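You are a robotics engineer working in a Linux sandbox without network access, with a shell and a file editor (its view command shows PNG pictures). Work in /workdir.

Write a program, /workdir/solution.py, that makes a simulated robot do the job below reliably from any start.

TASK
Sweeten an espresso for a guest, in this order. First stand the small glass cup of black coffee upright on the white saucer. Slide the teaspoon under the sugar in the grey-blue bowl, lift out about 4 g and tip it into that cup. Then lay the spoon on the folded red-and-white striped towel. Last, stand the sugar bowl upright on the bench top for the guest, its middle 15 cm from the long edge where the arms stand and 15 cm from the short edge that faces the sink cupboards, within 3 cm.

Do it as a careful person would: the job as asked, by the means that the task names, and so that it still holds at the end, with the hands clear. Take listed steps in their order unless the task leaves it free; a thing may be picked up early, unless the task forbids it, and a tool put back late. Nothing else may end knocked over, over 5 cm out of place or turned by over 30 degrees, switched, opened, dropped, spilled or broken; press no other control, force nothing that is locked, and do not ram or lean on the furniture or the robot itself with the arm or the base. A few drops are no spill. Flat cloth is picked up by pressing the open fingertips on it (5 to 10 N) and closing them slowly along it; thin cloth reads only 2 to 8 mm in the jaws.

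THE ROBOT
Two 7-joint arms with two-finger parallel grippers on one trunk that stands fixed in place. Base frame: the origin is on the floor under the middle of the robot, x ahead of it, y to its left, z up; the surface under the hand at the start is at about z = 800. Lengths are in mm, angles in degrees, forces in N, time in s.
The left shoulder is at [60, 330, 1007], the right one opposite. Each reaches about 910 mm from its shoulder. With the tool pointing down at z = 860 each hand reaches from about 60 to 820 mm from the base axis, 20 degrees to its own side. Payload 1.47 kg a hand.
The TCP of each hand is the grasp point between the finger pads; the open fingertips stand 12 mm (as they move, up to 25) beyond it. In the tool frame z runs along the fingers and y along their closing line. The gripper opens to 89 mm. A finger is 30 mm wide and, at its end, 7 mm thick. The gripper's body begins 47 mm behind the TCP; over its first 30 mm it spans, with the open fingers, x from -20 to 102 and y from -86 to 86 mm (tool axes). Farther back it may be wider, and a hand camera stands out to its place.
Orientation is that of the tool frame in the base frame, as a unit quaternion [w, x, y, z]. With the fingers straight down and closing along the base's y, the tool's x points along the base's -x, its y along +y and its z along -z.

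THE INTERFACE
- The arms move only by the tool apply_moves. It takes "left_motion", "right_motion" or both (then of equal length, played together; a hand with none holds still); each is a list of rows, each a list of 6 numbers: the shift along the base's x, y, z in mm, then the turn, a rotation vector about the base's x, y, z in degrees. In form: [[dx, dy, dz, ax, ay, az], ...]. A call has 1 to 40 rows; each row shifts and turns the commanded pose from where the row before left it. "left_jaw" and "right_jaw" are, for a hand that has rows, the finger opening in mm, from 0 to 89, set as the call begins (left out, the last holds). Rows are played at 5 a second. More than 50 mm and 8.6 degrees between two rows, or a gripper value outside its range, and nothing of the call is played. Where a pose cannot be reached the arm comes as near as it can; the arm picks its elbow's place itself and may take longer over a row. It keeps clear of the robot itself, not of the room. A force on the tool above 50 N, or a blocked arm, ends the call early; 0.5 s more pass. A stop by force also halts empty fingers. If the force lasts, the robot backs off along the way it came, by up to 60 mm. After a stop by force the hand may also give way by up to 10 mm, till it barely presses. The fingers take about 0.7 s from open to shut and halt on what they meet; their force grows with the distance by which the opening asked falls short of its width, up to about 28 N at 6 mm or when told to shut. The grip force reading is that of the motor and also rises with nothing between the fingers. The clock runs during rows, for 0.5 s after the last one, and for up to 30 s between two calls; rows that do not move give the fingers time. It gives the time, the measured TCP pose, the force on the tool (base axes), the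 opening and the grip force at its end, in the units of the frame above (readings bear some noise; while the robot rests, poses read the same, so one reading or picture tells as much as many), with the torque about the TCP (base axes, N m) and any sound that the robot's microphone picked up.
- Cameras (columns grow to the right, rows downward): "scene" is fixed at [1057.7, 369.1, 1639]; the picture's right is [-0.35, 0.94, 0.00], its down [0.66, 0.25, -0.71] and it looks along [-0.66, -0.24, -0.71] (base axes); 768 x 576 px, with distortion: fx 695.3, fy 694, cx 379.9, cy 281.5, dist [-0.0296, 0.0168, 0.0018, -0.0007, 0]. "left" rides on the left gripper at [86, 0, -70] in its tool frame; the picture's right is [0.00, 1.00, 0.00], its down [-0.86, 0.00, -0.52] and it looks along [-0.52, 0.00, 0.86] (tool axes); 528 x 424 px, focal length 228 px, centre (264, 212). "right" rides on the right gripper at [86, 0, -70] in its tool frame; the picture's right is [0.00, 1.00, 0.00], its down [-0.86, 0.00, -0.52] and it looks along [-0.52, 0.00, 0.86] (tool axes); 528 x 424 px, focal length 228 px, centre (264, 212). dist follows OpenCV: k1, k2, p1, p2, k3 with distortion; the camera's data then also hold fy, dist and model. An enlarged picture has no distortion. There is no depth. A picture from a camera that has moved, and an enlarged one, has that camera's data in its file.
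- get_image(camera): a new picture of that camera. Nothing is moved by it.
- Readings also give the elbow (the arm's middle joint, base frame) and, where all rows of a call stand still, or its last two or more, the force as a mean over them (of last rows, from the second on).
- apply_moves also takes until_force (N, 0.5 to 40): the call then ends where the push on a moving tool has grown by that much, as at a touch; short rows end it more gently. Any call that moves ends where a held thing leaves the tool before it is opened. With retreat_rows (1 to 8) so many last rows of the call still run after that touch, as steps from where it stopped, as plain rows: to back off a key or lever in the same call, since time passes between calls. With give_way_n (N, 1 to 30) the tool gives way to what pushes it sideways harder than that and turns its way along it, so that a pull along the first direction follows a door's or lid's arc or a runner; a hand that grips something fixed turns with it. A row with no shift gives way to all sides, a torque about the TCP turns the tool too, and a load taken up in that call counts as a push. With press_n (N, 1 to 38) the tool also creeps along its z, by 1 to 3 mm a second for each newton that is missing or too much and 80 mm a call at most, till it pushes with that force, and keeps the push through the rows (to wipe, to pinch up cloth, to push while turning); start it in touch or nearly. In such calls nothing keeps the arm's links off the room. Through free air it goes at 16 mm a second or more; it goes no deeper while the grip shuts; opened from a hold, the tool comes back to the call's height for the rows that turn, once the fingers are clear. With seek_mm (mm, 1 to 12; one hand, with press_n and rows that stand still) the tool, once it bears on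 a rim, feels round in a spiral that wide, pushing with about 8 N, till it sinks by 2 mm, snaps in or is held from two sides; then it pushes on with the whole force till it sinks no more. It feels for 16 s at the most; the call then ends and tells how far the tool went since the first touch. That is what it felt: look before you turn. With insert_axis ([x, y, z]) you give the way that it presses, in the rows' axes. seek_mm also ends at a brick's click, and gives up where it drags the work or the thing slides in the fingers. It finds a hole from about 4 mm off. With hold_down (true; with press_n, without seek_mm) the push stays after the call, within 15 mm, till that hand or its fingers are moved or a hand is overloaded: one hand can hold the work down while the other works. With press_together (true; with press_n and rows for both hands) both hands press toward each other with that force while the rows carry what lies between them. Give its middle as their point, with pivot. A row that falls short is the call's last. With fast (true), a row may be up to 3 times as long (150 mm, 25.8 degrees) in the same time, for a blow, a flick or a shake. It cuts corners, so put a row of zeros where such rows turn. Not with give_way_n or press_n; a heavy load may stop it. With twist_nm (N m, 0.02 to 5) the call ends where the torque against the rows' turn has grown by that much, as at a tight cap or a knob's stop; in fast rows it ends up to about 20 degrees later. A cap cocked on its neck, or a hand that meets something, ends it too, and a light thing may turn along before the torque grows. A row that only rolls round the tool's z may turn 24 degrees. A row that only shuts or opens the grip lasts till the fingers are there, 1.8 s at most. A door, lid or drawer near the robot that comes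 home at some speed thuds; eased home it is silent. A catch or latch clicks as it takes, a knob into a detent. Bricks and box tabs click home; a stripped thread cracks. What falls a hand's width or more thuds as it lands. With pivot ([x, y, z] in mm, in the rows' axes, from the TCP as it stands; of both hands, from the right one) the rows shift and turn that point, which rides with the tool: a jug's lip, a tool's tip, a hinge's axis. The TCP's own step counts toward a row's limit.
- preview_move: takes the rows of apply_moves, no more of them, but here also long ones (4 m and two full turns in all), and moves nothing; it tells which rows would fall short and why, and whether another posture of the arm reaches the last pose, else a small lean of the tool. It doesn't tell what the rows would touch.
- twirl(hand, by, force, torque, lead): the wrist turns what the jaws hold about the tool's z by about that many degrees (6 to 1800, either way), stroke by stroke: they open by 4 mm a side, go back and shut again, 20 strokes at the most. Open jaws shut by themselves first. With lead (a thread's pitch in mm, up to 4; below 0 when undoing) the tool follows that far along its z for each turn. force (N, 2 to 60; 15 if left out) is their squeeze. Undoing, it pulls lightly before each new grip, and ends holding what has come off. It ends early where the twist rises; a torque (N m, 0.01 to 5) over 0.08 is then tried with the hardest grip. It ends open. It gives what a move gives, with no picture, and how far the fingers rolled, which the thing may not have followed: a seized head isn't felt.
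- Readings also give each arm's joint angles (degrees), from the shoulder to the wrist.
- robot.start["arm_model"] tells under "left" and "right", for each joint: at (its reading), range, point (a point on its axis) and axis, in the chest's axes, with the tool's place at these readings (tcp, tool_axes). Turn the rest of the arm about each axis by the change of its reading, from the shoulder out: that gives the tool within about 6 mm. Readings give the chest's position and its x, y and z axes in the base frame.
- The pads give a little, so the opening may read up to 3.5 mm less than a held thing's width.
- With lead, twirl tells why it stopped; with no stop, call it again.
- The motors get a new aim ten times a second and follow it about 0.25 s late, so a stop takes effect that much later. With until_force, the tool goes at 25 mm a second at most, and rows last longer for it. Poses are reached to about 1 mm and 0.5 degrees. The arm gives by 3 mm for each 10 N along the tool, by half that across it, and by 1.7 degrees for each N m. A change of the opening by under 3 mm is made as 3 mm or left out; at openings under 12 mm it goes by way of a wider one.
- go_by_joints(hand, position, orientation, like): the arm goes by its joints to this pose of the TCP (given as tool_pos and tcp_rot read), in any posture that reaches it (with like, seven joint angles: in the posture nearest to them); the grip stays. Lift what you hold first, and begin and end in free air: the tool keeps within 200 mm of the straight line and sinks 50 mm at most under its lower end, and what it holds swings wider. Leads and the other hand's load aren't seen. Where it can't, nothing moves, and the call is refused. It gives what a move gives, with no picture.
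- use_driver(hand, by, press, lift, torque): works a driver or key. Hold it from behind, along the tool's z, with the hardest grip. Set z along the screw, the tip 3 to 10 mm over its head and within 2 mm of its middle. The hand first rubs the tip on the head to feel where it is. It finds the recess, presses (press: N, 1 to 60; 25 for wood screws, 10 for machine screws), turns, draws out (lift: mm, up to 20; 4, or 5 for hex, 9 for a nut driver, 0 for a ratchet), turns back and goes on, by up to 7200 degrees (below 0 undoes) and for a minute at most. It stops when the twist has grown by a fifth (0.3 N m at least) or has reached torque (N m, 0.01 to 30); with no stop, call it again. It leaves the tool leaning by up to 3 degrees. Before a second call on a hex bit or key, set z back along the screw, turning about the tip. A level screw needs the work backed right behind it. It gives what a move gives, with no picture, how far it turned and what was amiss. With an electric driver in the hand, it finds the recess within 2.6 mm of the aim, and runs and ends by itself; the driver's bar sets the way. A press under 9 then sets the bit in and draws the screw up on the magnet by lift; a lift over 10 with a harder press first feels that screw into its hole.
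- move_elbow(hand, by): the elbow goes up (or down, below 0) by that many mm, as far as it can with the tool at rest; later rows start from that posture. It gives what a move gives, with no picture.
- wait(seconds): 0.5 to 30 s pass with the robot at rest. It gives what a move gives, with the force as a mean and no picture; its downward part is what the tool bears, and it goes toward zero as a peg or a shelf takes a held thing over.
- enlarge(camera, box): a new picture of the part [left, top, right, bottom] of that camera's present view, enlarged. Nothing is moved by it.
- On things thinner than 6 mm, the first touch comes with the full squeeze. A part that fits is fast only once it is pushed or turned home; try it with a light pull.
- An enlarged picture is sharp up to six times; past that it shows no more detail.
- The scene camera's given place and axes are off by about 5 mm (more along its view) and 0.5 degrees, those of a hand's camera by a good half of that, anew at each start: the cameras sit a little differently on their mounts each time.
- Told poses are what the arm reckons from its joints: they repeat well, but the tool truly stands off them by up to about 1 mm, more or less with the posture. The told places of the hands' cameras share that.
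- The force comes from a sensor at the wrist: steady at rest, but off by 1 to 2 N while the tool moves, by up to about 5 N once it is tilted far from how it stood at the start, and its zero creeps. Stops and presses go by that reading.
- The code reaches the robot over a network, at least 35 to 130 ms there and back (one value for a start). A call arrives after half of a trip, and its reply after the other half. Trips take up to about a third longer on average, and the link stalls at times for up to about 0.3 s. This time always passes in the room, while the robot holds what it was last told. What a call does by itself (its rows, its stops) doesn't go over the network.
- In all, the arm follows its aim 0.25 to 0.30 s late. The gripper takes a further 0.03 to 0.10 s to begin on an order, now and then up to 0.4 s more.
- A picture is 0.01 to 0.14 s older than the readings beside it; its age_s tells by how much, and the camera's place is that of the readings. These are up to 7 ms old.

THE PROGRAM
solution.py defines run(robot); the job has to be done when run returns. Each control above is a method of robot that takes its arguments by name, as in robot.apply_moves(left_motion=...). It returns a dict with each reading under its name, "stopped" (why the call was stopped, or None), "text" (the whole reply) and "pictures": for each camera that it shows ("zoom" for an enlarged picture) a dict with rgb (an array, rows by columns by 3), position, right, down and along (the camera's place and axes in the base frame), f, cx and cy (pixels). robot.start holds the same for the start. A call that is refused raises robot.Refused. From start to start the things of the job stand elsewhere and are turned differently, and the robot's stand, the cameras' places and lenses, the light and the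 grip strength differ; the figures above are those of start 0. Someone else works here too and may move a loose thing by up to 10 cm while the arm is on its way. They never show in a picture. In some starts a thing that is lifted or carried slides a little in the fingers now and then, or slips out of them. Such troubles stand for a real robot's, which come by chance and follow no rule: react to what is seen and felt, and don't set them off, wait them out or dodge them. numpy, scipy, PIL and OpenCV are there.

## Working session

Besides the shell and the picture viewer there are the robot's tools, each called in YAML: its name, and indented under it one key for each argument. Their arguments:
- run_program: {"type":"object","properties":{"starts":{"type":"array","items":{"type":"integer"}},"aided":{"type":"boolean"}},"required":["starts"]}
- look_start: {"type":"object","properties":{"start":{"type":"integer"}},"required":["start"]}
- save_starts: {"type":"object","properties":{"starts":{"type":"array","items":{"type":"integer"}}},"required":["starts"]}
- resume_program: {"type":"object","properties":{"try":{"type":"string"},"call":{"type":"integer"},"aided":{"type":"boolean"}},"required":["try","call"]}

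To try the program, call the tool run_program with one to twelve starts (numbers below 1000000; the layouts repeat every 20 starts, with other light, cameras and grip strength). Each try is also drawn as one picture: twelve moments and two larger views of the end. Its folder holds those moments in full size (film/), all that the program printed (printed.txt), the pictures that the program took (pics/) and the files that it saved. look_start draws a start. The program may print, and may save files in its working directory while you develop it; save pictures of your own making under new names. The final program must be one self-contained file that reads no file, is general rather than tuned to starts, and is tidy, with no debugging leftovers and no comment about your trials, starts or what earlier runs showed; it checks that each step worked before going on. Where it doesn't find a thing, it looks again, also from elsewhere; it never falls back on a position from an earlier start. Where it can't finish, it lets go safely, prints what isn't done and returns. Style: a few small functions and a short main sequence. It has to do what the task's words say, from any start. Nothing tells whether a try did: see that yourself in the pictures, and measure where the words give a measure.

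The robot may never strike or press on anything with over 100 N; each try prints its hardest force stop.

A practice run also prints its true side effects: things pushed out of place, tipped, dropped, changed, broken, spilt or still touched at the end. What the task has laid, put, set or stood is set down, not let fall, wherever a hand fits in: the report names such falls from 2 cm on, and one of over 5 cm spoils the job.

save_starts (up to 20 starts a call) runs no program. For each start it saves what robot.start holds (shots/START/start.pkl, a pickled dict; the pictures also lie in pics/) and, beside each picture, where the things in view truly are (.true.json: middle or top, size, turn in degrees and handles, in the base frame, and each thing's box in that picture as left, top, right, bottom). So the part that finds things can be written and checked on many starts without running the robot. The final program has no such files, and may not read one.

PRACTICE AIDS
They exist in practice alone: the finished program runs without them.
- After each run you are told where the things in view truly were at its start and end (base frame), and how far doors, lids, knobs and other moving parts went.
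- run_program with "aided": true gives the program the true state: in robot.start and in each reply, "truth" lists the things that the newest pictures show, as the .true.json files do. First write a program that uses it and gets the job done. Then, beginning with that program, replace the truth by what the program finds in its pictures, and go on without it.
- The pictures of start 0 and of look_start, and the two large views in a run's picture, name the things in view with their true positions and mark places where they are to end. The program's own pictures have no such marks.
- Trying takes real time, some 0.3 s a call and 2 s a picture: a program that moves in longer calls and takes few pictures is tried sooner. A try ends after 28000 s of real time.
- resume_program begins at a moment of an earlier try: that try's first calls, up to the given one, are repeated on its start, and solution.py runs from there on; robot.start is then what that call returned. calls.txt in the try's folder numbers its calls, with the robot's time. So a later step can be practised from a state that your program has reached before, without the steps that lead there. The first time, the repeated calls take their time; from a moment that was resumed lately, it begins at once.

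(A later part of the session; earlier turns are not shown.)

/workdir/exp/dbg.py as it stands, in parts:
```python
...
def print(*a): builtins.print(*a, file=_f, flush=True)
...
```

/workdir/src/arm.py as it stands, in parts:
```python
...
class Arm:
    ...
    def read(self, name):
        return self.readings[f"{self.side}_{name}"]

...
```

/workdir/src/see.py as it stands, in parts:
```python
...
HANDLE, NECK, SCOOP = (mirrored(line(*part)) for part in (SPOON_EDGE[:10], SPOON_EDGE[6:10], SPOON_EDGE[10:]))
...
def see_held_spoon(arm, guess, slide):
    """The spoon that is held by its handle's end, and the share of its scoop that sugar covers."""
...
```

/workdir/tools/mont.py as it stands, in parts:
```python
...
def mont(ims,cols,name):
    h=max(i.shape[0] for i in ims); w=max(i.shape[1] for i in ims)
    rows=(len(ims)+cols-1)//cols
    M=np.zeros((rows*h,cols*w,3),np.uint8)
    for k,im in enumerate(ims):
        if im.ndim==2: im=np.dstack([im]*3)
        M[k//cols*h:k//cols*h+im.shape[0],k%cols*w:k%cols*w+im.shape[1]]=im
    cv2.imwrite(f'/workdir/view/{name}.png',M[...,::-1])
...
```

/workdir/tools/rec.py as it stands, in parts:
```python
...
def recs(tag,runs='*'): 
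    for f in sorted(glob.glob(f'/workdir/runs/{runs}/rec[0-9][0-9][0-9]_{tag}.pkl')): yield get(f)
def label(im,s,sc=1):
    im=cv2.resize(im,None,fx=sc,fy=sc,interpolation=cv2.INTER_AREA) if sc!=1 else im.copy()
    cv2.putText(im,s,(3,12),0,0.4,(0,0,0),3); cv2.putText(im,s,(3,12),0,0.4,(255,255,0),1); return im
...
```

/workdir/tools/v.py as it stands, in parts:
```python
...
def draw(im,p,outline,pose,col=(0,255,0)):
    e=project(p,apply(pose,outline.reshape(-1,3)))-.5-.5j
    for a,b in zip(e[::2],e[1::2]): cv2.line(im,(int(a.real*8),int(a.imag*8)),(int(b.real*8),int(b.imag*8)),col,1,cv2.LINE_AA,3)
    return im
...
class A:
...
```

View /workdir/runs/027_start187/film.png

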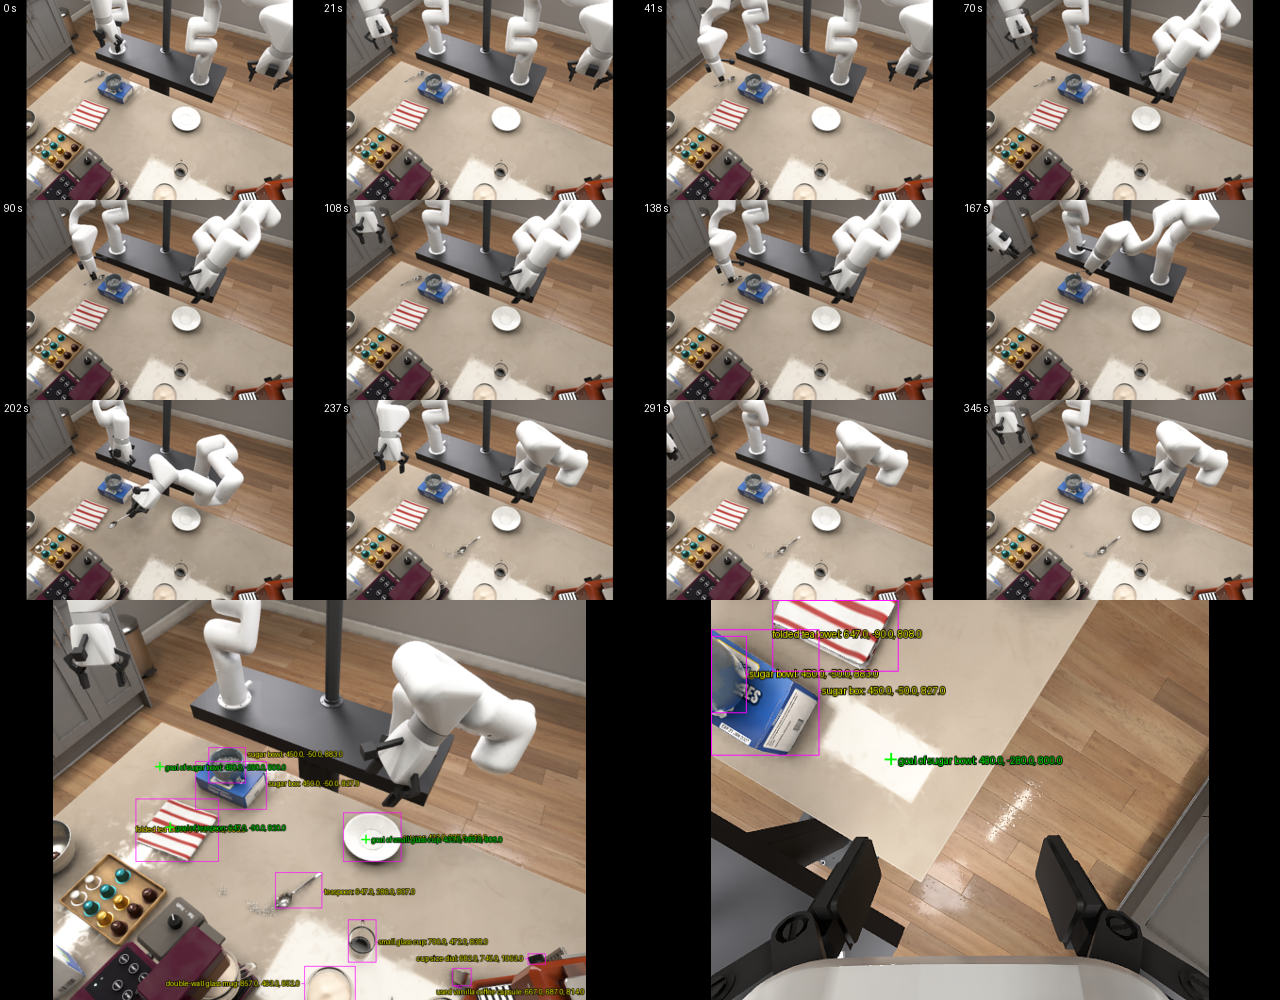

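```bash
cd /workdir; cat tools/rec.py; cat > exp/h1.py <<'EOF'
exec(open('/workdir/tools/v.py').read())
ims=[]
for r in recs('held_spoonZ','027_start147'):
    p=r['picture']; g,sl=r['args']
    s,c=see_held_spoon(A(r),g,sl)
    im=p['rgb'].copy(); ims.append(im.copy())
    draw(im,p,np.r_[NECK,SCOOP],s); ims.append(im); print(r['name'],c)
mont(ims[:12],4) if 0 else None
h=np.vstack([np.hstack([cv2.resize(i,(330,265)) for i in ims[k:k+4]]) for k in (0,4,8)])
cv2.imwrite('/workdir/view/a.png',h[...,::-1])
EOF
python exp/h1.py
```

```text
import sys, glob, pickle, cv2, numpy as np
sys.path.insert(0,'/workdir/tools')
from mont import mont
def get(f):
    r=pickle.load(open(f,'rb')); r['picture']['rgb']=cv2.imdecode(r['picture']['rgb'],1); r['file']=f
    r['name']=f.split('/')[-2]+'/'+f.split('/')[-1][3:-4]; return r
def recs(tag,runs='*'): 
    for f in sorted(glob.glob(f'/workdir/runs/{runs}/rec[0-9][0-9][0-9]_{tag}.pkl')): yield get(f)
def label(im,s,sc=1):
    im=cv2.resize(im,None,fx=sc,fy=sc,interpolation=cv2.INTER_AREA) if sc!=1 else im.copy()
    cv2.putText(im,s,(3,12),0,0.4,(0,0,0),3); cv2.putText(im,s,(3,12),0,0.4,(255,255,0),1); return im
if __name__=='__main__':
    mont([label(r['picture']['rgb'],r['name'],float(sys.argv[4])) for r in recs(sys.argv[2],sys.argv[1])],int(sys.argv[3]),'rec')
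027_start147/011_held_spoonZ 0.23445086
027_start147/019_held_spoonZ 0.3365952
027_start147/027_held_spoonZ 0.33447924
027_start147/035_held_spoonZ 0.3315672
027_start147/043_held_spoonZ 0.33477023
027_start147/051_held_spoonZ 0.23176435
```

View /workdir/view/a.png

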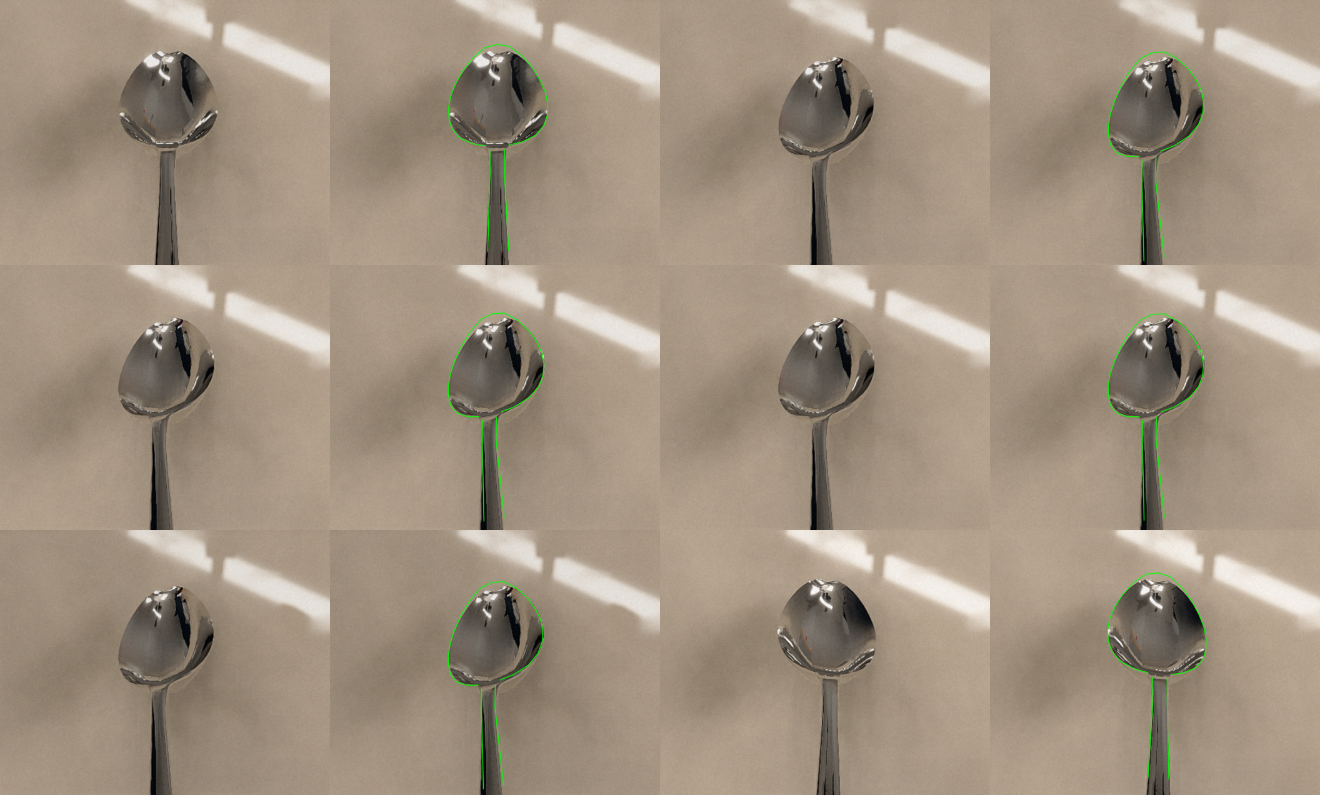

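```bash
cd /workdir; grep -v "fit\|   rec" runs/027_start147/log.txt | sed -n '12,130p' | cut -c1-130
```

```text
   28.9 r [ 412. -246.  870.] h 156 F [0.2, 0.1, 0.0] w 21.6 [  47  -15  -34  147  -11   46 -134] ez 1302 
SEE spoon [ 412.6 -245.8  800. ] 156 err [0.6 0.2]
   30.7 r [ 412. -246.  848.] h 156 F [0.4, -0.1, 0.0] w 21.6 [  48  -11  -35  149  -10   41 -136] ez 1303 
SEE spoon [ 412.5 -245.5  800. ] 156 err [0.5 0.5]
   31.8 r [ 413. -246.  848.] h 156 F [0.4, -0.1, -0.2] w 21.6 [  47  -11  -35  149  -10   41 -136] ez 1303 
   34.6 r [ 412. -246.  825.] h 156 F [0.3, -0.4, 0.9] w 21.6 [  48   -7  -35  150   -7   36 -138] ez 1303 stopped in row 11 (righ
   35.4 r [ 412. -246.  825.] h 156 F [0.4, -0.2, 0.4] w 21.6 [  48   -7  -35  150   -7   36 -138] ez 1303 
   36.8 r [ 412. -246.  825.] h 156 F [0.2, -0.4, 0.3] w 6.7 [  48   -7  -35  150   -7   36 -138] ez 1303 
   37.8 r [ 413. -246.  848.] h 156 F [0.1, 0.1, -0.2] w 6.7 [  47  -11  -34  149  -10   41 -136] ez 1303 
   39.2 r [ 483. -278.  848.] h 150 F [-0.1, 0.1, -0.2] w 6.7 [  45    3  -38  136    2   42 -145] ez 1298 
   46.1 r [ 483. -278.  848.] h -65 F [0.4, -0.1, -0.3] w 6.7 [ 46   3 -39 136   3  42  70] ez 1298 
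   47.5 r [ 488. -288.  860.] h -65 F [-0.1, 0.0, 0.1] w 6.7 [ 31  14 -39 122  35  68  37] ez 1280 
BY JOINTS from [-48 -13  -3 101  -1  92 129]
   52.6 l [ 444. -132. 1028.] h -65 F [0.5, -0.4, 0.3] w 88.8 [119   8 -72 117  38  28 -44] ez 1295 
   53.9 l [ 443. -192.  928.] h -65 F [0.1, -0.2, 0.3] w 24.0 [ 99  28 -50 110  67  26 -62] ez 1249 
   55.7 l [ 462. -231.  872.] h -65 F [0.6, 0.0, 0.6] w 24.0 [ 90  40 -41 100  75  26 -64] ez 1206 
   56.9 l [ 461. -232.  871.] h -65 F [-0.6, -0.5, 0.6] w 8.9 [ 90  40 -41 100  75  26 -64] ez 1206 
   58.1 r [ 488. -289.  860.] h -65 F [0.3, -0.2, -0.1] w 24.0 [ 31  15 -39 121  35  69  38] ez 1280 
   59.7 r [ 496. -406.  996.] h -65 F [0.2, 0.3, -0.1] w 24.0 [ 20  13 -45 101  26  93  35] ez 1285 
SEE held_spoon [-0.9 -1.4  0. ] [-0.  -2.1 -2.8] 0.23 [ 1.4  1.5 -0.1]
   61.8 l [ 461. -231.  942.] h -65 F [0.5, -0.3, 0.5] w 0.0 [ 95  35 -49  99  64  32 -54] ez 1228 stopped in row 6 (left hand): t
TROUBLE the spoon slipped out of the left hand
   63.0 l [ 462. -231.  943.] h -65 F [0.8, 0.0, 0.2] w 7.9 [ 95  35 -49  99  64  32 -54] ez 1228 
   64.4 l [ 448. -203.  982.] h -65 F [0.6, 0.2, 0.4] w 7.9 [101  26 -54 106  56  32 -51] ez 1257 
   65.3 l [ 449. -204. 1011.] h -65 F [0.3, 0.1, 0.4] w 7.9 [103  24 -57 104  51  34 -47] ez 1262 
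   69.9 l [ 450.  389. 1047.] h -46 F [0.7, -0.2, 0.4] w 88.8 [ 126   29 -155  133   42   72  -90] ez 1286 
   71.1 r [ 496. -406.  996.] h -65 F [0.0, 0.1, 0.2] w 31.9 [ 20  13 -45 100  26  94  35] ez 1285 
   72.5 r [ 505. -427. 1040.] h -65 F [0.1, 0.1, 0.0] w 31.9 [ 15  16 -45  90  27 102  35] ez 1278 
   73.3 r [ 505. -426. 1040.] h -65 F [0.1, 0.2, 0.0] w 31.9 [ 15  16 -45  90  27 102  35] ez 1278 
   77.1 r [ 464. -423. 1048.] h 33 F [0.4, -0.4, 0.5] w 88.3 [ 35 -41 -47 136 -13  53 -37] ez 1252 
STEP calib
   79.3 r [ 451. -169. 1048.] h 63 F [0.3, -0.4, 0.6] w 88.3 [ 58 -34 -38 136  -3  50 -40] ez 1274 
SEE bowl [452.1 -49.8 854. ] 0 err [2.1 0.2]
   81.8 r [ 447. -328. 1047.] h 59 F [-0.3, 0.2, -0.3] w 88.3 [ 48 -45 -48 136 -10  60 -51] ez 1240 
SEE spoon [ 466.  -209.6  800. ] -66 err [2.  0.4]
   95.2 r [ 466. -210.  955.] h -66 F [0.1, -0.1, 0.5] w 22.3 [ 21  -8  -4 128  -1  60  83] ez 1304 
SEE spoon [ 466.9 -211.4  800. ] -67 err [ 2.9 -1.4]
   99.5 r [ 467. -211.  870.] h -67 F [0.1, 0.0, 0.5] w 22.3 [ 21  -1  -4 135   0  46  83] ez 1301 
SEE spoon [ 465.6 -210.9  800. ] -66 err [ 1.6 -0.9]
   101.3 r [ 465. -211.  848.] h -66 F [0.3, 0.0, 0.3] w 22.3 [ 20   2  -4 137   0  42  82] ez 1299 
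SEE spoon [ 465.6 -211.1  800. ] -66 err [ 1.6 -1.1]
   102.4 r [ 466. -211.  847.] h -66 F [0.4, -0.1, 0.3] w 22.3 [ 20   2  -4 137   0  42  82] ez 1298 
   105.2 r [ 465. -211.  825.] h -66 F [0.0, 0.5, 0.9] w 22.3 [ 20   4  -4 138   0  38  82] ez 1295 stopped in row 11 (right hand)
   106.0 r [ 465. -211.  825.] h -66 F [0.0, 0.5, 0.7] w 22.3 [ 20   4  -4 138   0  38  82] ez 1295 
   107.2 r [ 465. -211.  825.] h -66 F [0.1, 0.3, 0.4] w 6.7 [ 20   4  -4 138   0  38  82] ez 1295 
   108.2 r [ 465. -211.  847.] h -66 F [0.3, 0.1, -0.2] w 6.7 [ 20   2  -4 137   0  42  82] ez 1298 
   109.6 r [ 483. -278.  847.] h -75 F [-0.2, 0.2, 0.3] w 6.7 [ 15   2  -8 136   1  42  81] ez 1298 
   110.6 r [ 483. -278.  848.] h -65 F [-0.1, -0.1, 0.0] w 6.7 [ 15   2  -8 136   0  41  72] ez 1298 
   112.0 r [ 488. -289.  861.] h -65 F [0.2, 0.4, 0.0] w 6.7 [  5  12 -11 122  29  65  42] ez 1284 
BY JOINTS from [ 126   29 -155  133   42   72  -90]
   115.9 l [ 443. -133. 1027.] h -65 F [0.5, -0.1, 0.7] w 88.8 [119   8 -72 117  38  29 -44] ez 1295 
   117.1 l [ 444. -192.  927.] h -65 F [0.7, -0.2, 0.1] w 24.0 [ 99  28 -50 110  67  26 -61] ez 1249 
   119.7 l [ 460. -232.  872.] h -65 F [0.6, -0.4, 0.6] w 24.0 [ 90  40 -41 100  75  25 -65] ez 1206 
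   121.1 l [ 460. -232.  872.] h -65 F [0.9, -0.1, 0.7] w 8.9 [ 90  40 -41 100  75  25 -65] ez 1206 
   122.3 r [ 488. -289.  860.] h -65 F [0.1, 0.1, 0.2] w 24.0 [  5  12 -11 122  29  65  42] ez 1284 
   123.9 r [ 495. -406.  996.] h -65 F [-0.1, 0.5, 0.1] w 24.0 [ -4  10 -18 101  22  91  39] ez 1288 
SEE held_spoon [-2.8 -2.4  0. ] [ -0.   -1.4 -17.2] 0.34 [1.9 2.  0.2]
TROUBLE the spoon sits askew in the left hand
   125.3 r [ 496. -406.  996.] h -65 F [-0.1, 0.4, 0.1] w 31.9 [ -4  10 -18 101  22  91  39] ez 1288 
   126.7 r [ 505. -428. 1040.] h -65 F [0.3, 0.1, 0.2] w 31.9 [ -6  13 -19  90  22 100  39] ez 1282 
   127.5 r [ 506. -427. 1040.] h -65 F [0.3, 0.1, 0.2] w 31.9 [ -6  13 -19  90  22 100  39] ez 1282 
   131.3 r [ 465. -422. 1048.] h 32 F [-0.1, -0.5, 0.5] w 88.8 [ 13 -31 -30 136   8  52 -52] ez 1282 
   132.1 l [ 460. -232.  872.] h -65 F [0.5, -0.3, 0.6] w 8.9 [ 90  40 -41 100  75  25 -64] ez 1206 
   133.3 l [ 458. -226.  873.] h -65 F [0.8, -0.4, 0.6] w 8.9 [  86   36  -34  103  112   19 -102] ez 1217 
   134.3 l [ 458. -226.  855.] h -65 F [0.7, -0.2, 0.6] w 8.9 [  86   38  -34  103  116   20 -105] ez 1209 
   136.6 l [ 458. -225.  844.] h -65 F [0.7, 0.1, 1.7] w 8.9 [  86   40  -34  102  118   20 -107] ez 1204 stopped in row 9 (left h
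   137.8 l [ 458. -226.  844.] h -65 F [0.8, -0.1, 1.8] w 24.7 [  86   40  -34  102  117   21 -106] ez 1204 
   139.0 l [ 458. -226.  844.] h -65 F [1.0, -0.6, 3.3] w 32.9 [  86   40  -34  102  118   20 -107] ez 1204 
   140.5 l [ 442. -192.  876.] h -65 F [0.8, -0.4, 0.6] w 32.9 [  88   30  -36  111  117   19 -110] ez 1239 
   142.5 l [ 442. -192. 1010.] h -65 F [0.6, -0.3, 0.5] w 32.9 [ 92  14 -38 114  72  13 -71] ez 1282 
   146.9 l [ 451.  389. 1048.] h -46 F [0.7, -0.1, 0.5] w 88.8 [ 37 -42 -47 136  -8  58 -50] ez 1249 
STEP calib
   149.1 r [ 452. -167. 1048.] h 63 F [-0.1, -0.1, 0.4] w 88.8 [ 32 -26 -16 136  17  51 -55] ez 1292 
SEE bowl [452.3 -49.5 854. ] 0 err [2.3 0.5]
   152.5 r [ 448. -326. 1049.] h 59 F [0.4, 0.0, 0.4] w 88.8 [ 23 -32 -30 135  11  60 -68] ez 1281 
SEE spoon [ 482.1 -270.3  800. ] -63 err [ 2.1 -0.3]
   166.5 r [ 482. -270.  956.] h -63 F [0.3, -0.4, 0.7] w 22.1 [ -5  -8  13 127   2  60  70] ez 1304 
SEE spoon [ 482.1 -269.2  800. ] -64 err [2.1 0.8]
   170.8 r [ 482. -268.  871.] h -64 F [-0.2, 0.0, 0.5] w 22.1 [ -5   0  13 134   0  46  72] ez 1300 
SEE spoon [ 481.6 -270.4  800. ] -63 err [ 1.6 -0.4]
   173.5 r [ 482. -271.  848.] h -63 F [0.2, -0.3, 0.5] w 22.1 [ -5   2  13 136  -1  42  72] ez 1298 
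SEE spoon [ 481.4 -270.6  800. ] -63 err [ 1.4 -0.6]
   174.6 r [ 482. -271.  848.] h -63 F [0.2, -0.4, 0.6] w 22.1 [ -5   2  13 136  -1  42  72] ez 1298 
   177.4 r [ 481. -271.  825.] h -63 F [0.2, 0.0, 0.7] w 21.6 [ -5   5  13 137  -2  38  72] ez 1294 stopped in row 11 (right hand)
   178.2 r [ 481. -271.  825.] h -63 F [0.5, 0.1, 0.2] w 22.1 [ -5   5  13 137  -2  38  72] ez 1294 
   179.4 r [ 481. -271.  825.] h -63 F [0.5, 0.2, 0.1] w 6.7 [ -5   5  13 137  -2  38  72] ez 1294 
   180.4 r [ 481. -271.  848.] h -63 F [0.0, -0.3, -0.2] w 6.7 [ -5   2  13 136  -1  42  72] ez 1298 
   181.2 r [ 482. -278.  847.] h -64 F [0.4, 0.0, 0.0] w 6.7 [ -5   2  12 136  -1  42  72] ez 1298 
   182.0 r [ 483. -278.  848.] h -65 F [0.0, -0.2, 0.2] w 6.7 [ -5   2  12 136  -1  42  73] ez 1298 
   183.4 r [ 488. -289.  861.] h -65 F [-0.4, 0.1, 0.1] w 6.7 [-14  12   8 122  25  64  45] ez 1284 
BY JOINTS from [ 37 -42 -47 136  -8  57 -50]
   187.4 l [ 443. -132. 1028.] h -65 F [0.7, 0.2, 1.0] w 88.8 [120   8 -73 118  38  28 -44] ez 1295 
   188.7 l [ 443. -192.  926.] h -65 F [0.6, 0.1, 0.8] w 24.5 [ 99  28 -50 110  68  26 -62] ez 1249 
   190.5 l [ 462. -231.  872.] h -65 F [0.6, 0.3, 1.0] w 24.5 [ 90  40 -41 100  76  26 -65] ez 1206 
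   192.0 l [ 461. -231.  872.] h -65 F [-1.0, -0.4, 0.9] w 8.9 [ 90  40 -41 100  76  26 -66] ez 1206 
   193.2 r [ 488. -289.  861.] h -65 F [0.0, -0.1, 0.2] w 24.0 [-14  12   8 122  25  64  45] ez 1284 
   194.9 r [ 496. -406.  996.] h -65 F [0.3, 0.3, 0.2] w 24.0 [-22   9   1 101  19  90  41] ez 1288 
SEE held_spoon [-1.7 -1.8 -0. ] [  0.   -1.5 -16. ] 0.33 [1.  1.  1.6]
TROUBLE the spoon sits askew in the left hand
   196.4 r [ 496. -406.  996.] h -65 F [-0.1, 0.1, 0.3] w 31.9 [-22   9   1 101  19  90  41] ez 1288 
   197.8 r [ 506. -428. 1040.] h -65 F [0.0, 0.2, 0.6] w 31.9 [-23  12   0  90  19  98  42] ez 1282 
   198.5 r [ 506. -428. 1040.] h -65 F [-0.2, 0.0, 0.5] w 31.9 [-23  12   0  90  19  98  42] ez 1283 
   202.3 r [ 465. -422. 1049.] h 32 F [-0.1, -0.4, 0.2] w 88.3 [ -8 -26 -13 136  20  54 -63] ez 1292 
   203.1 l [ 461. -231.  872.] h -65 F [0.4, 0.0, 0.9] w 8.9 [ 90  40 -41 100  76  26 -65] ez 1206 
   204.3 l [ 459. -226.  873.] h -65 F [0.7, 0.0, 0.7] w 8.9 [  87   37  -35  103  111   20 -101] ez 1216 
   205.3 l [ 459. -226.  856.] h -65 F [0.4, 0.1, 0.9] w 8.9 [  86   39  -35  103  115   20 -104] ez 1209 
   207.7 l [ 458. -225.  843.] h -65 F [1.0, -0.5, 2.6] w 8.9 [  86   40  -34  102  117   21 -106] ez 1203 stopped in row 9 (left 
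   208.9 l [ 458. -225.  844.] h -65 F [1.2, -0.7, 3.4] w 24.7 [  86   40  -34  102  118   21 -106] ez 1204 
   210.1 l [ 458. -225.  844.] h -65 F [1.4, -0.6, 3.5] w 32.9 [  86   40  -34  102  117   21 -106] ez 1204 
   211.5 l [ 442. -192.  875.] h -65 F [0.8, 0.0, 0.7] w 32.9 [  89   30  -36  111  117   19 -110] ez 1239 
   213.5 l [ 443. -191. 1009.] h -65 F [0.4, 0.3, 0.7] w 32.9 [ 93  14 -39 114  73  14 -72] ez 1281 
   217.3 l [ 450.  391. 1048.] h -46 F [0.7, 0.2, 0.7] w 88.8 [ 37 -42 -47 136  -9  58 -49] ez 1248 
STEP calib
   220.3 r [ 451. -168. 1049.] h 63 F [0.2, 0.3, 0.4] w 88.3 [ 11 -25   2 135  28  55 -64] ez 1295 
SEE bowl [452.3 -49.5 854. ] 0 err [2.3 0.5]
   223.7 r [ 449. -326. 1049.] h 59 F [-0.2, 0.0, 0.2] w 88.3 [  3 -27 -14 134  22  63 -77] ez 1291 
SEE spoon [ 484.9 -272.1  800. ] -69 err [ 1.9 -1.1]
   237.4 r [ 485. -271.  957.] h -69 F [0.4, 0.0, 0.2] w 21.6 [-28  -8  34 126   5  61  72] ez 1303 
SEE spoon [ 484.9 -272.1  800. ] -69 err [ 1.9 -1.1]
```

```bash
cd /workdir; cat > exp/h2.py <<'EOF'
exec(open('/workdir/tools/v.py').read())
ims=[]
for r in recs('spoonZ','027_start147'):
    t=r['truth']['teaspoon']; print(r['name'],r['t'],t['centre'],t['size'] if 'size' in t else '',t['foot_top_z'],t['yaw'])
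    if r['pose'][2,3]<860: ims.append(label(r['picture']['rgb'],r['name']))
h=np.vstack([np.hstack([cv2.resize(i,(440,353)) for i in ims[k:k+3]]) for k in (0,3)])
cv2.imwrite('/workdir/view/a.png',h[...,::-1])
print(r['truth']['teaspoon'])
EOF
python exp/h2.py
```

```text
027_start147/007_spoonZ 12.9 [412.0, -246.0, 807.0] [140.0, 29.0, 14.0] [800.0, 814.0] 156.0
027_start147/008_spoonZ 24.6 [412.0, -246.0, 807.0] [140.0, 29.0, 14.0] [800.0, 814.0] 156.0
027_start147/009_spoonZ 28.9 [412.0, -246.0, 807.0] [140.0, 29.0, 14.0] [800.0, 814.0] 156.0
027_start147/010_spoonZ 30.7 [412.0, -246.0, 807.0] [140.0, 29.0, 14.0] [800.0, 814.0] 156.0
027_start147/015_spoonZ 81.8 [464.0, -210.0, 807.0] [140.0, 29.0, 14.0] [797.0, 818.0] -67.0
027_start147/016_spoonZ 95.2 [464.0, -210.0, 807.0] [140.0, 29.0, 14.0] [797.0, 818.0] -67.0
027_start147/017_spoonZ 99.5 [464.0, -210.0, 807.0] [140.0, 29.0, 14.0] [797.0, 818.0] -67.0
027_start147/018_spoonZ 101.3 [464.0, -210.0, 807.0] [140.0, 29.0, 14.0] [797.0, 818.0] -67.0
027_start147/023_spoonZ 152.5 [480.0, -270.0, 807.0] [140.0, 29.0, 14.0] [797.0, 818.0] -64.0
027_start147/024_spoonZ 166.5 [480.0, -270.0, 807.0] [140.0, 29.0, 14.0] [797.0, 818.0] -64.0
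027_start147/025_spoonZ 170.8 [480.0, -270.0, 807.0] [140.0, 29.0, 14.0] [797.0, 818.0] -64.0
027_start147/026_spoonZ 173.5 [480.0, -270.0, 807.0] [140.0, 29.0, 14.0] [797.0, 818.0] -64.0
027_start147/031_spoonZ 223.7 [483.0, -271.0, 807.0] [140.0, 29.0, 14.0] [797.0, 818.0] -70.0
027_start147/032_spoonZ 237.4 [483.0, -271.0, 807.0] [140.0, 29.0, 14.0] [797.0, 818.0] -70.0
027_start147/033_spoonZ 242.5 [483.0, -271.0, 807.0] [140.0, 29.0, 14.0] [797.0, 818.0] -70.0
027_start147/034_spoonZ 244.4 [483.0, -271.0, 807.0] [140.0, 29.0, 14.0] [797.0, 818.0] -70.0
027_start147/039_spoonZ 291.8 [479.0, -274.0, 807.0] [140.0, 29.0, 14.0] [797.0, 818.0] -64.0
027_start147/040_spoonZ 305.7 [479.0, -274.0, 807.0] [140.0, 29.0, 14.0] [797.0, 818.0] -64.0
027_start147/041_spoonZ 310.1 [479.0, -274.0, 807.0] [140.0, 29.0, 14.0] [797.0, 818.0] -64.0
027_start147/042_spoonZ 311.9 [479.0, -274.0, 807.0] [140.0, 29.0, 14.0] [797.0, 818.0] -64.0
027_start147/047_spoonZ 361.1 [474.0, -275.0, 807.0] [140.0, 29.0, 14.0] [796.0, 819.0] -63.0
027_start147/048_spoonZ 375.5 [474.0, -275.0, 807.0] [140.0, 29.0, 14.0] [796.0, 819.0] -63.0
027_start147/049_spoonZ 379.8 [474.0, -275.0, 807.0] [140.0, 29.0, 14.0] [796.0, 819.0] -63.0
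027_start147/050_spoonZ 381.6 [474.0, -275.0, 807.0] [140.0, 29.0, 14.0] [796.0, 819.0] -63.0
{'name': 'teaspoon', 'centre': [474.0, -275.0, 807.0], 'size': [140.0, 29.0, 14.0], 'yaw': -63.0, 'tilt': 18, 'foot_top_z': [796.0, 819.0], 'handles': [[466.0, -258.0, 807.0]]}
```

View /workdir/view/a.png

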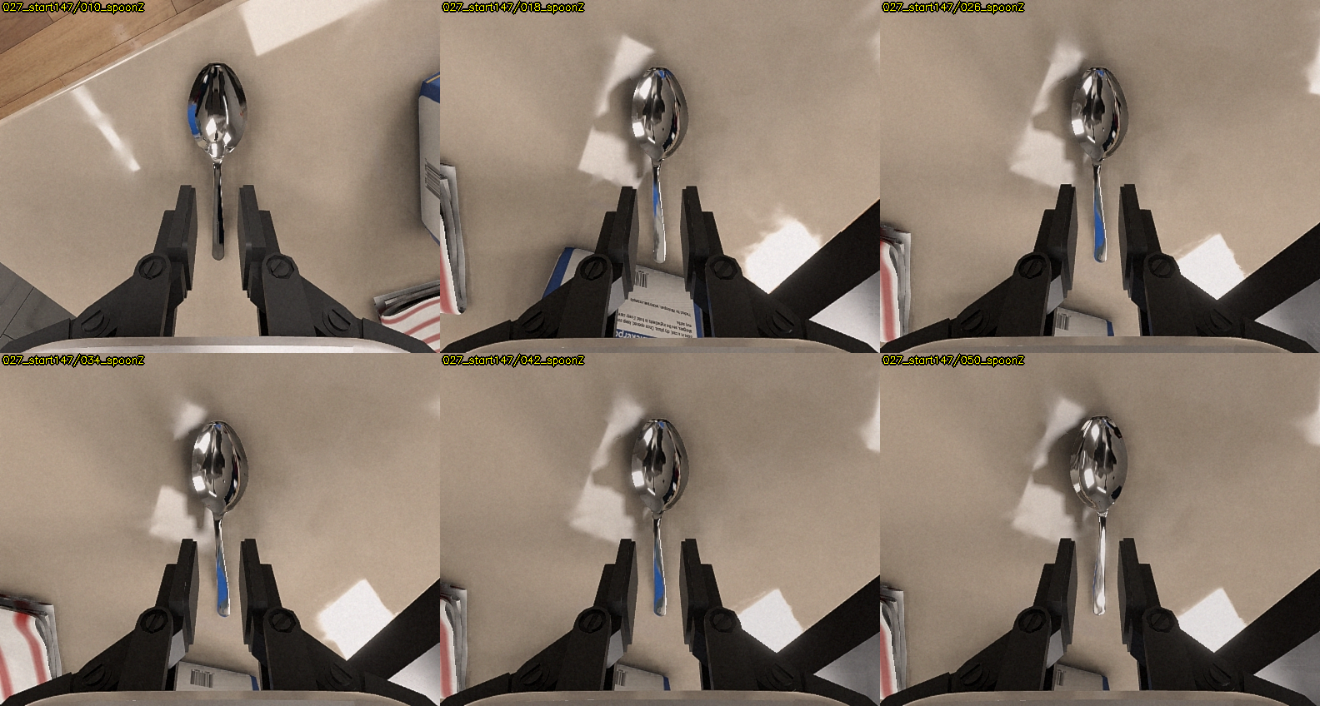

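```bash
cd /workdir; ls runs | tr '\n' ' '; echo; grep -H "held thing left" runs/*/log.txt | cut -c1-100
```

```text
002_start0 003_start3 004_start16 005_start16 006_start1 006_start6 006_start8 007_start6 007_start8 008_start13 008_start5 008_start6 008_start8 009_start6 009_start8 010_start9 011_start9 012_start9 013_start9 014_start9 015_start9 016_start9 017_start100 017_start101 017_start102 017_start103 017_start104 017_start105 018_start100 019_start100 020_start121 020_start122 020_start124 020_start125 020_start131 020_start134 021_start122 021_start131 021_start142 021_start147 022_start122 023_start142 024_start122 024_start131 024_start147 025_start167 026_start147 026_start187 027_start147 027_start187 
runs/007_start6/log.txt:stopped stopped in row 1 (right hand): the held thing left the tool; the com
runs/007_start6/log.txt:  [0, 0, 100] 19.9 [-1. 80. 99.] yaw -26 tilt 19 w 0.0 [-0.1, 0.0, 0.1] [-0.
runs/007_start8/log.txt:stopped stopped in row 4 (right hand): the held thing left the tool; the com
runs/007_start8/log.txt:  [0, 0, 100] 29.2 [ 15.  -4. 116.] yaw -6 tilt 6 w 0.0 [-0.2, 0.0, 0.1] [0.
runs/007_start8/log.txt:stopped stopped in row 9 (right hand): the held thing left the tool; the com
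runs/007_start8/log.txt:  [0, 0, 100] 130.5 [-35.  -3. 117.] yaw 5 tilt 176 w 0.0 [-0.4, 0.1, -0.2] 
runs/008_start6/log.txt:stopped stopped in row 5 (right hand): the held thing left the tool; the com
runs/017_start100/log.txt:   56.1 r [ 378. -271.  852.] h 93 F [-0.1, -0.2, 0.1] w 0.0 [ 26 -18 -16 
runs/017_start100/log.txt:   79.4 r [ 420. -278.  855.] h -48 F [0.1, 0.2, 0.2] w 0.0 [  6 -10   2 1
runs/017_start100/log.txt:   104.7 l [455. 334. 999.] h -56 F [-0.5, 0.0, 0.1] w 40.0 [-23 -24   6 1
runs/018_start100/log.txt:turn stopped in row 3 (right hand): the held thing left the tool; the comm
runs/020_start121/log.txt:   71.9 r [ 424. -365.  850.] h 29 F [0.0, 0.5, -0.8] w 0.0 [ 27 -11 -33 1
runs/020_start121/log.txt:   145.9 r [ 479. -331.  848.] h -14 F [0.1, -0.1, -0.6] w 0.0 [ 21   1 -2
runs/020_start121/log.txt:   172.8 l [ 450.  390. 1048.] h -46 F [0.7, 0.6, 0.5] w 88.8 [ 39 -43 -48
runs/020_start125/log.txt:   59.1 r [ 474. -265.  848.] h 179 F [0.2, 0.2, -0.1] w 0.0 [  47    2  -
runs/020_start125/log.txt:   196.3 r [ 656. -259.  862.] h 7 F [-0.1, -0.2, 0.0] w 0.0 [ 30  29 -27 
runs/021_start142/log.txt:   76.3 l [ 450.  391. 1048.] h -46 F [0.1, 0.0, -0.1] w 88.8 [ 152   26 -
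runs/021_start142/log.txt:   127.0 l [ 512. -278.  944.] h -65 F [0.3, -0.2, 0.5] w 0.0 [ 86  49 -50
runs/025_start167/log.txt:   63.1 l [ 459. -235.  942.] h -65 F [0.1, 0.2, -0.3] w 0.0 [ 95  35 -48 
runs/026_start147/log.txt:   37.5 r [ 478. -278.  848.] h 150 F [0.2, 0.0, 0.1] w 0.0 [  46    2  -3
runs/026_start187/log.txt:   42.4 r [ 482. -278.  847.] h 0 F [-0.2, -0.1, -0.1] w 0.0 [ 46   3 -39 
runs/027_start147/log.txt:   61.8 l [ 461. -231.  942.] h -65 F [0.5, -0.3, 0.5] w 0.0 [ 95  35 -49 
runs/027_start147/log.txt:   448.8 l [648. 278. 926.] h -17 F [0.4, 0.2, 0.6] w 0.0 [ 160  -58 -118 
runs/027_start187/log.txt:   40.4 r [ 481. -276.  848.] h 151 F [-0.1, -0.2, 0.0] w 0.0 [  46    2  
runs/027_start187/log.txt:   98.0 r [ 479. -276.  847.] h 142 F [-0.2, -0.9, -0.3] w 0.0 [  46    2 
runs/027_start187/log.txt:   207.5 l [628. 274. 930.] h -23 F [0.2, -0.4, -0.2] w 0.0 [ 147  -71  -8
```

```bash
cd /workdir; grep -H "SEE held\|SEE heap" runs/02[0-4]*/log.txt | cut -c6-; cat > exp/h1.py <<'EOF'
exec(open('/workdir/tools/v.py').read())
ims=[]
for r in recs('held_spoonZ','024*'):
    p=r['picture']; g,sl=r['args']
    s,c=see_held_spoon(A(r),g,sl)
    im=p['rgb'].copy()
    draw(im,p,np.r_[NECK,SCOOP],s); ims.append(label(im,r['name'],0.625))
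h=np.vstack([np.hstack([cv2.resize(i,(330,265)) for i in ims[k:k+4]]) for k in (0,4,8)])
cv2.imwrite('/workdir/view/a.png',h[...,::-1])
EOF
python exp/h1.py
```

```text
021_start142/log.txt:SEE held_spoon [-1.5 -0.7  0. ] [-0.  -1.1  4.9] 0.26 [0.5 1.3 0.1]
021_start142/log.txt:SEE held_spoon [ 2.4 -1.3 -0. ] [0.  0.8 4.5] 0.27 [-2.8  1.8  1.8]
021_start142/log.txt:SEE held_spoon [ 2.4 -0.4  0.1] [0.6 8.8 3.2] 0.26 [-6.3  1.4  2.2]
021_start142/log.txt:SEE heap [-4.6  0.   8.3] [-0.  -5.2 -0. ] 5.7 [-1.6  0.  -0.6]
021_start142/log.txt:SEE heap [ 2.9  0.  -4.7] [-0.   7.2 -0. ] 5.85 [-4.2  1.3 -2.8]
021_start142/log.txt:SEE held_spoon [ 2.1 -4.2  7.4] [  1.6  24.6 -10.1] 0.64 [-5.8  0.6 10.1]
021_start142/log.txt:SEE held_spoon [ 2.6 -8.9  8.2] [ -0.5  34.2 -59.6] 0.8 [-7.6 -8.1 10.8]
021_start142/log.txt:SEE held_spoon [ 3.4 -9.8  9.4] [  1.4  33.3 -64.2] 0.54 [-8.3 -4.9  8.1]
021_start142/log.txt:SEE held_spoon [ 2.1 -8.7  7.4] [ -0.1  33.9 -61.8] 0.54 [-12.4  -1.1   6.1]
021_start142/log.txt:SEE held_spoon [ 2.7 -9.3  8.4] [ -2.   34.7 -63.8] 0.46 [-12.2   0.4   7.3]
021_start142/log.txt:SEE held_spoon [ 1.7 -8.4  6.8] [ -0.1  33.9 -63.7] 0.51 [-12.4  -1.1   5.9]
021_start142/log.txt:SEE held_spoon [-0.9 -6.1  3. ] [ -3.6  35.3 -75.9] 0.3 [-17.    2.1   3.5]
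021_start142/log.txt:SEE heap [  2.7   0.  -11.9] [0.  4.9 0. ] 2.81 [-20.7   2.6   9.6]
021_start142/log.txt:SEE heap [ 7.6  0.  -3.6] [-0.   5.6 -0. ] 2.76 [-29.    2.3   4.7]
021_start142/log.txt:SEE held_spoon [ 8.6 -4.8 -1.8] [ -0.   34.5 -71.6] 0.4 [-30.6   6.2  -1.5]
021_start142/log.txt:SEE heap [ 9.5  0.  -9.3] [-0.  -9.8 -0. ] 2.61 [-37.8   6.1  23.1]
021_start142/log.txt:SEE heap [7.7 0.  1. ] [-0.   2.6  0. ] 2.8 [-49.1   7.7  16.9]
021_start142/log.txt:SEE held_spoon [ 18.5 -22.  -19.9] [ -4.3  35.5 -73.7] 0.53 [-52.5   5.2  17.5]
021_start142/log.txt:SEE held_spoon None
021_start142/log.txt:SEE held_spoon None
021_start142/log.txt:SEE held_spoon None
024_start122/log.txt:SEE held_spoon [ 3.1 -0.5 -0. ] [-0.  -1.8  1.4] 0.25 [-1.2  1.1  0.7]
024_start122/log.txt:SEE heap [-0.7  0.   0.4] [ 0.  -0.2  0. ] 4.17 [-1.3  0.7  0.7]
024_start122/log.txt:SEE heap [ 0.4  0.  -0.3] [0.  0.2 0. ] 4.36 [-1.   0.8  0.9]
024_start122/log.txt:SEE held_spoon [ 2.8 -0.7 -0. ] [ 0.  -1.8 -0. ] 0.76 [-0.8  1.4  0.4]
024_start122/log.txt:SEE held_spoon [ 2.8 -2.5 -0. ] [  0.   -0.8 -13.3] 0.28 [-1.5  1.9  2.3]
024_start122/log.txt:SEE held_spoon [ 4.2 -0.5 -0. ] [-0.  -1.5 -0. ] 0.25 [-3.1  0.9  0.7]
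024_start131/log.txt:SEE held_spoon [2.5 1.3 0. ] [ 0.  -3.9 -2. ] 0.29 [-0.8 -1.   0.2]
024_start131/log.txt:SEE heap [-0.5  0.  -3.9] [0.  2.3 0. ] 3.92 [-0.9 -1.   1.6]
024_start131/log.txt:SEE heap [ 2.2 -0.   0.1] [-0. -0.  0.] 3.99 [-4.  -1.7  1.9]
024_start131/log.txt:SEE held_spoon [4.1 1.4 0. ] [-0.  -3.7 -0.4] 0.88 [-2.6 -2.7 -0. ]
024_start131/log.txt:SEE held_spoon [4.1 2.  0. ] [-0.  -2.7  3.2] 0.39 [-3.5 -1.7  1.2]
024_start131/log.txt:SEE held_spoon [2.8 1.3 0. ] [-0.  -2.8 -0.6] 0.29 [-1.7 -0.8 -0.4]
024_start147/log.txt:SEE held_spoon [-1.2 -1.5  0. ] [ 0.  -1.4 -2.3] 0.23 [ 1.   1.9 -0.6]
024_start147/log.txt:SEE heap [ 0.9  0.  -5.3] [0.  3.1 0. ] 4.1 [-1.5  1.9  0.6]
024_start147/log.txt:SEE heap [-0.4 -0.   0.4] [-0.  -0.3  0. ] 4.07 [-0.7  1.9  0.1]
024_start147/log.txt:SEE held_spoon [-0.9 -0.4 -0. ] [-0.1  1.8 -0.6] 0.74 [-0.9  0.9  0.5]
024_start147/log.txt:SEE held_spoon [-0.9 -1.8 -0. ] [-0.2  7.5 -6.6] 0.36 [-4.5  1.7  3.2]
024_start147/log.txt:SEE held_spoon [-5.7 -0.7  0. ] [-0.   4.1  0. ] 0.24 [ 0.5  1.2 -1. ]
```

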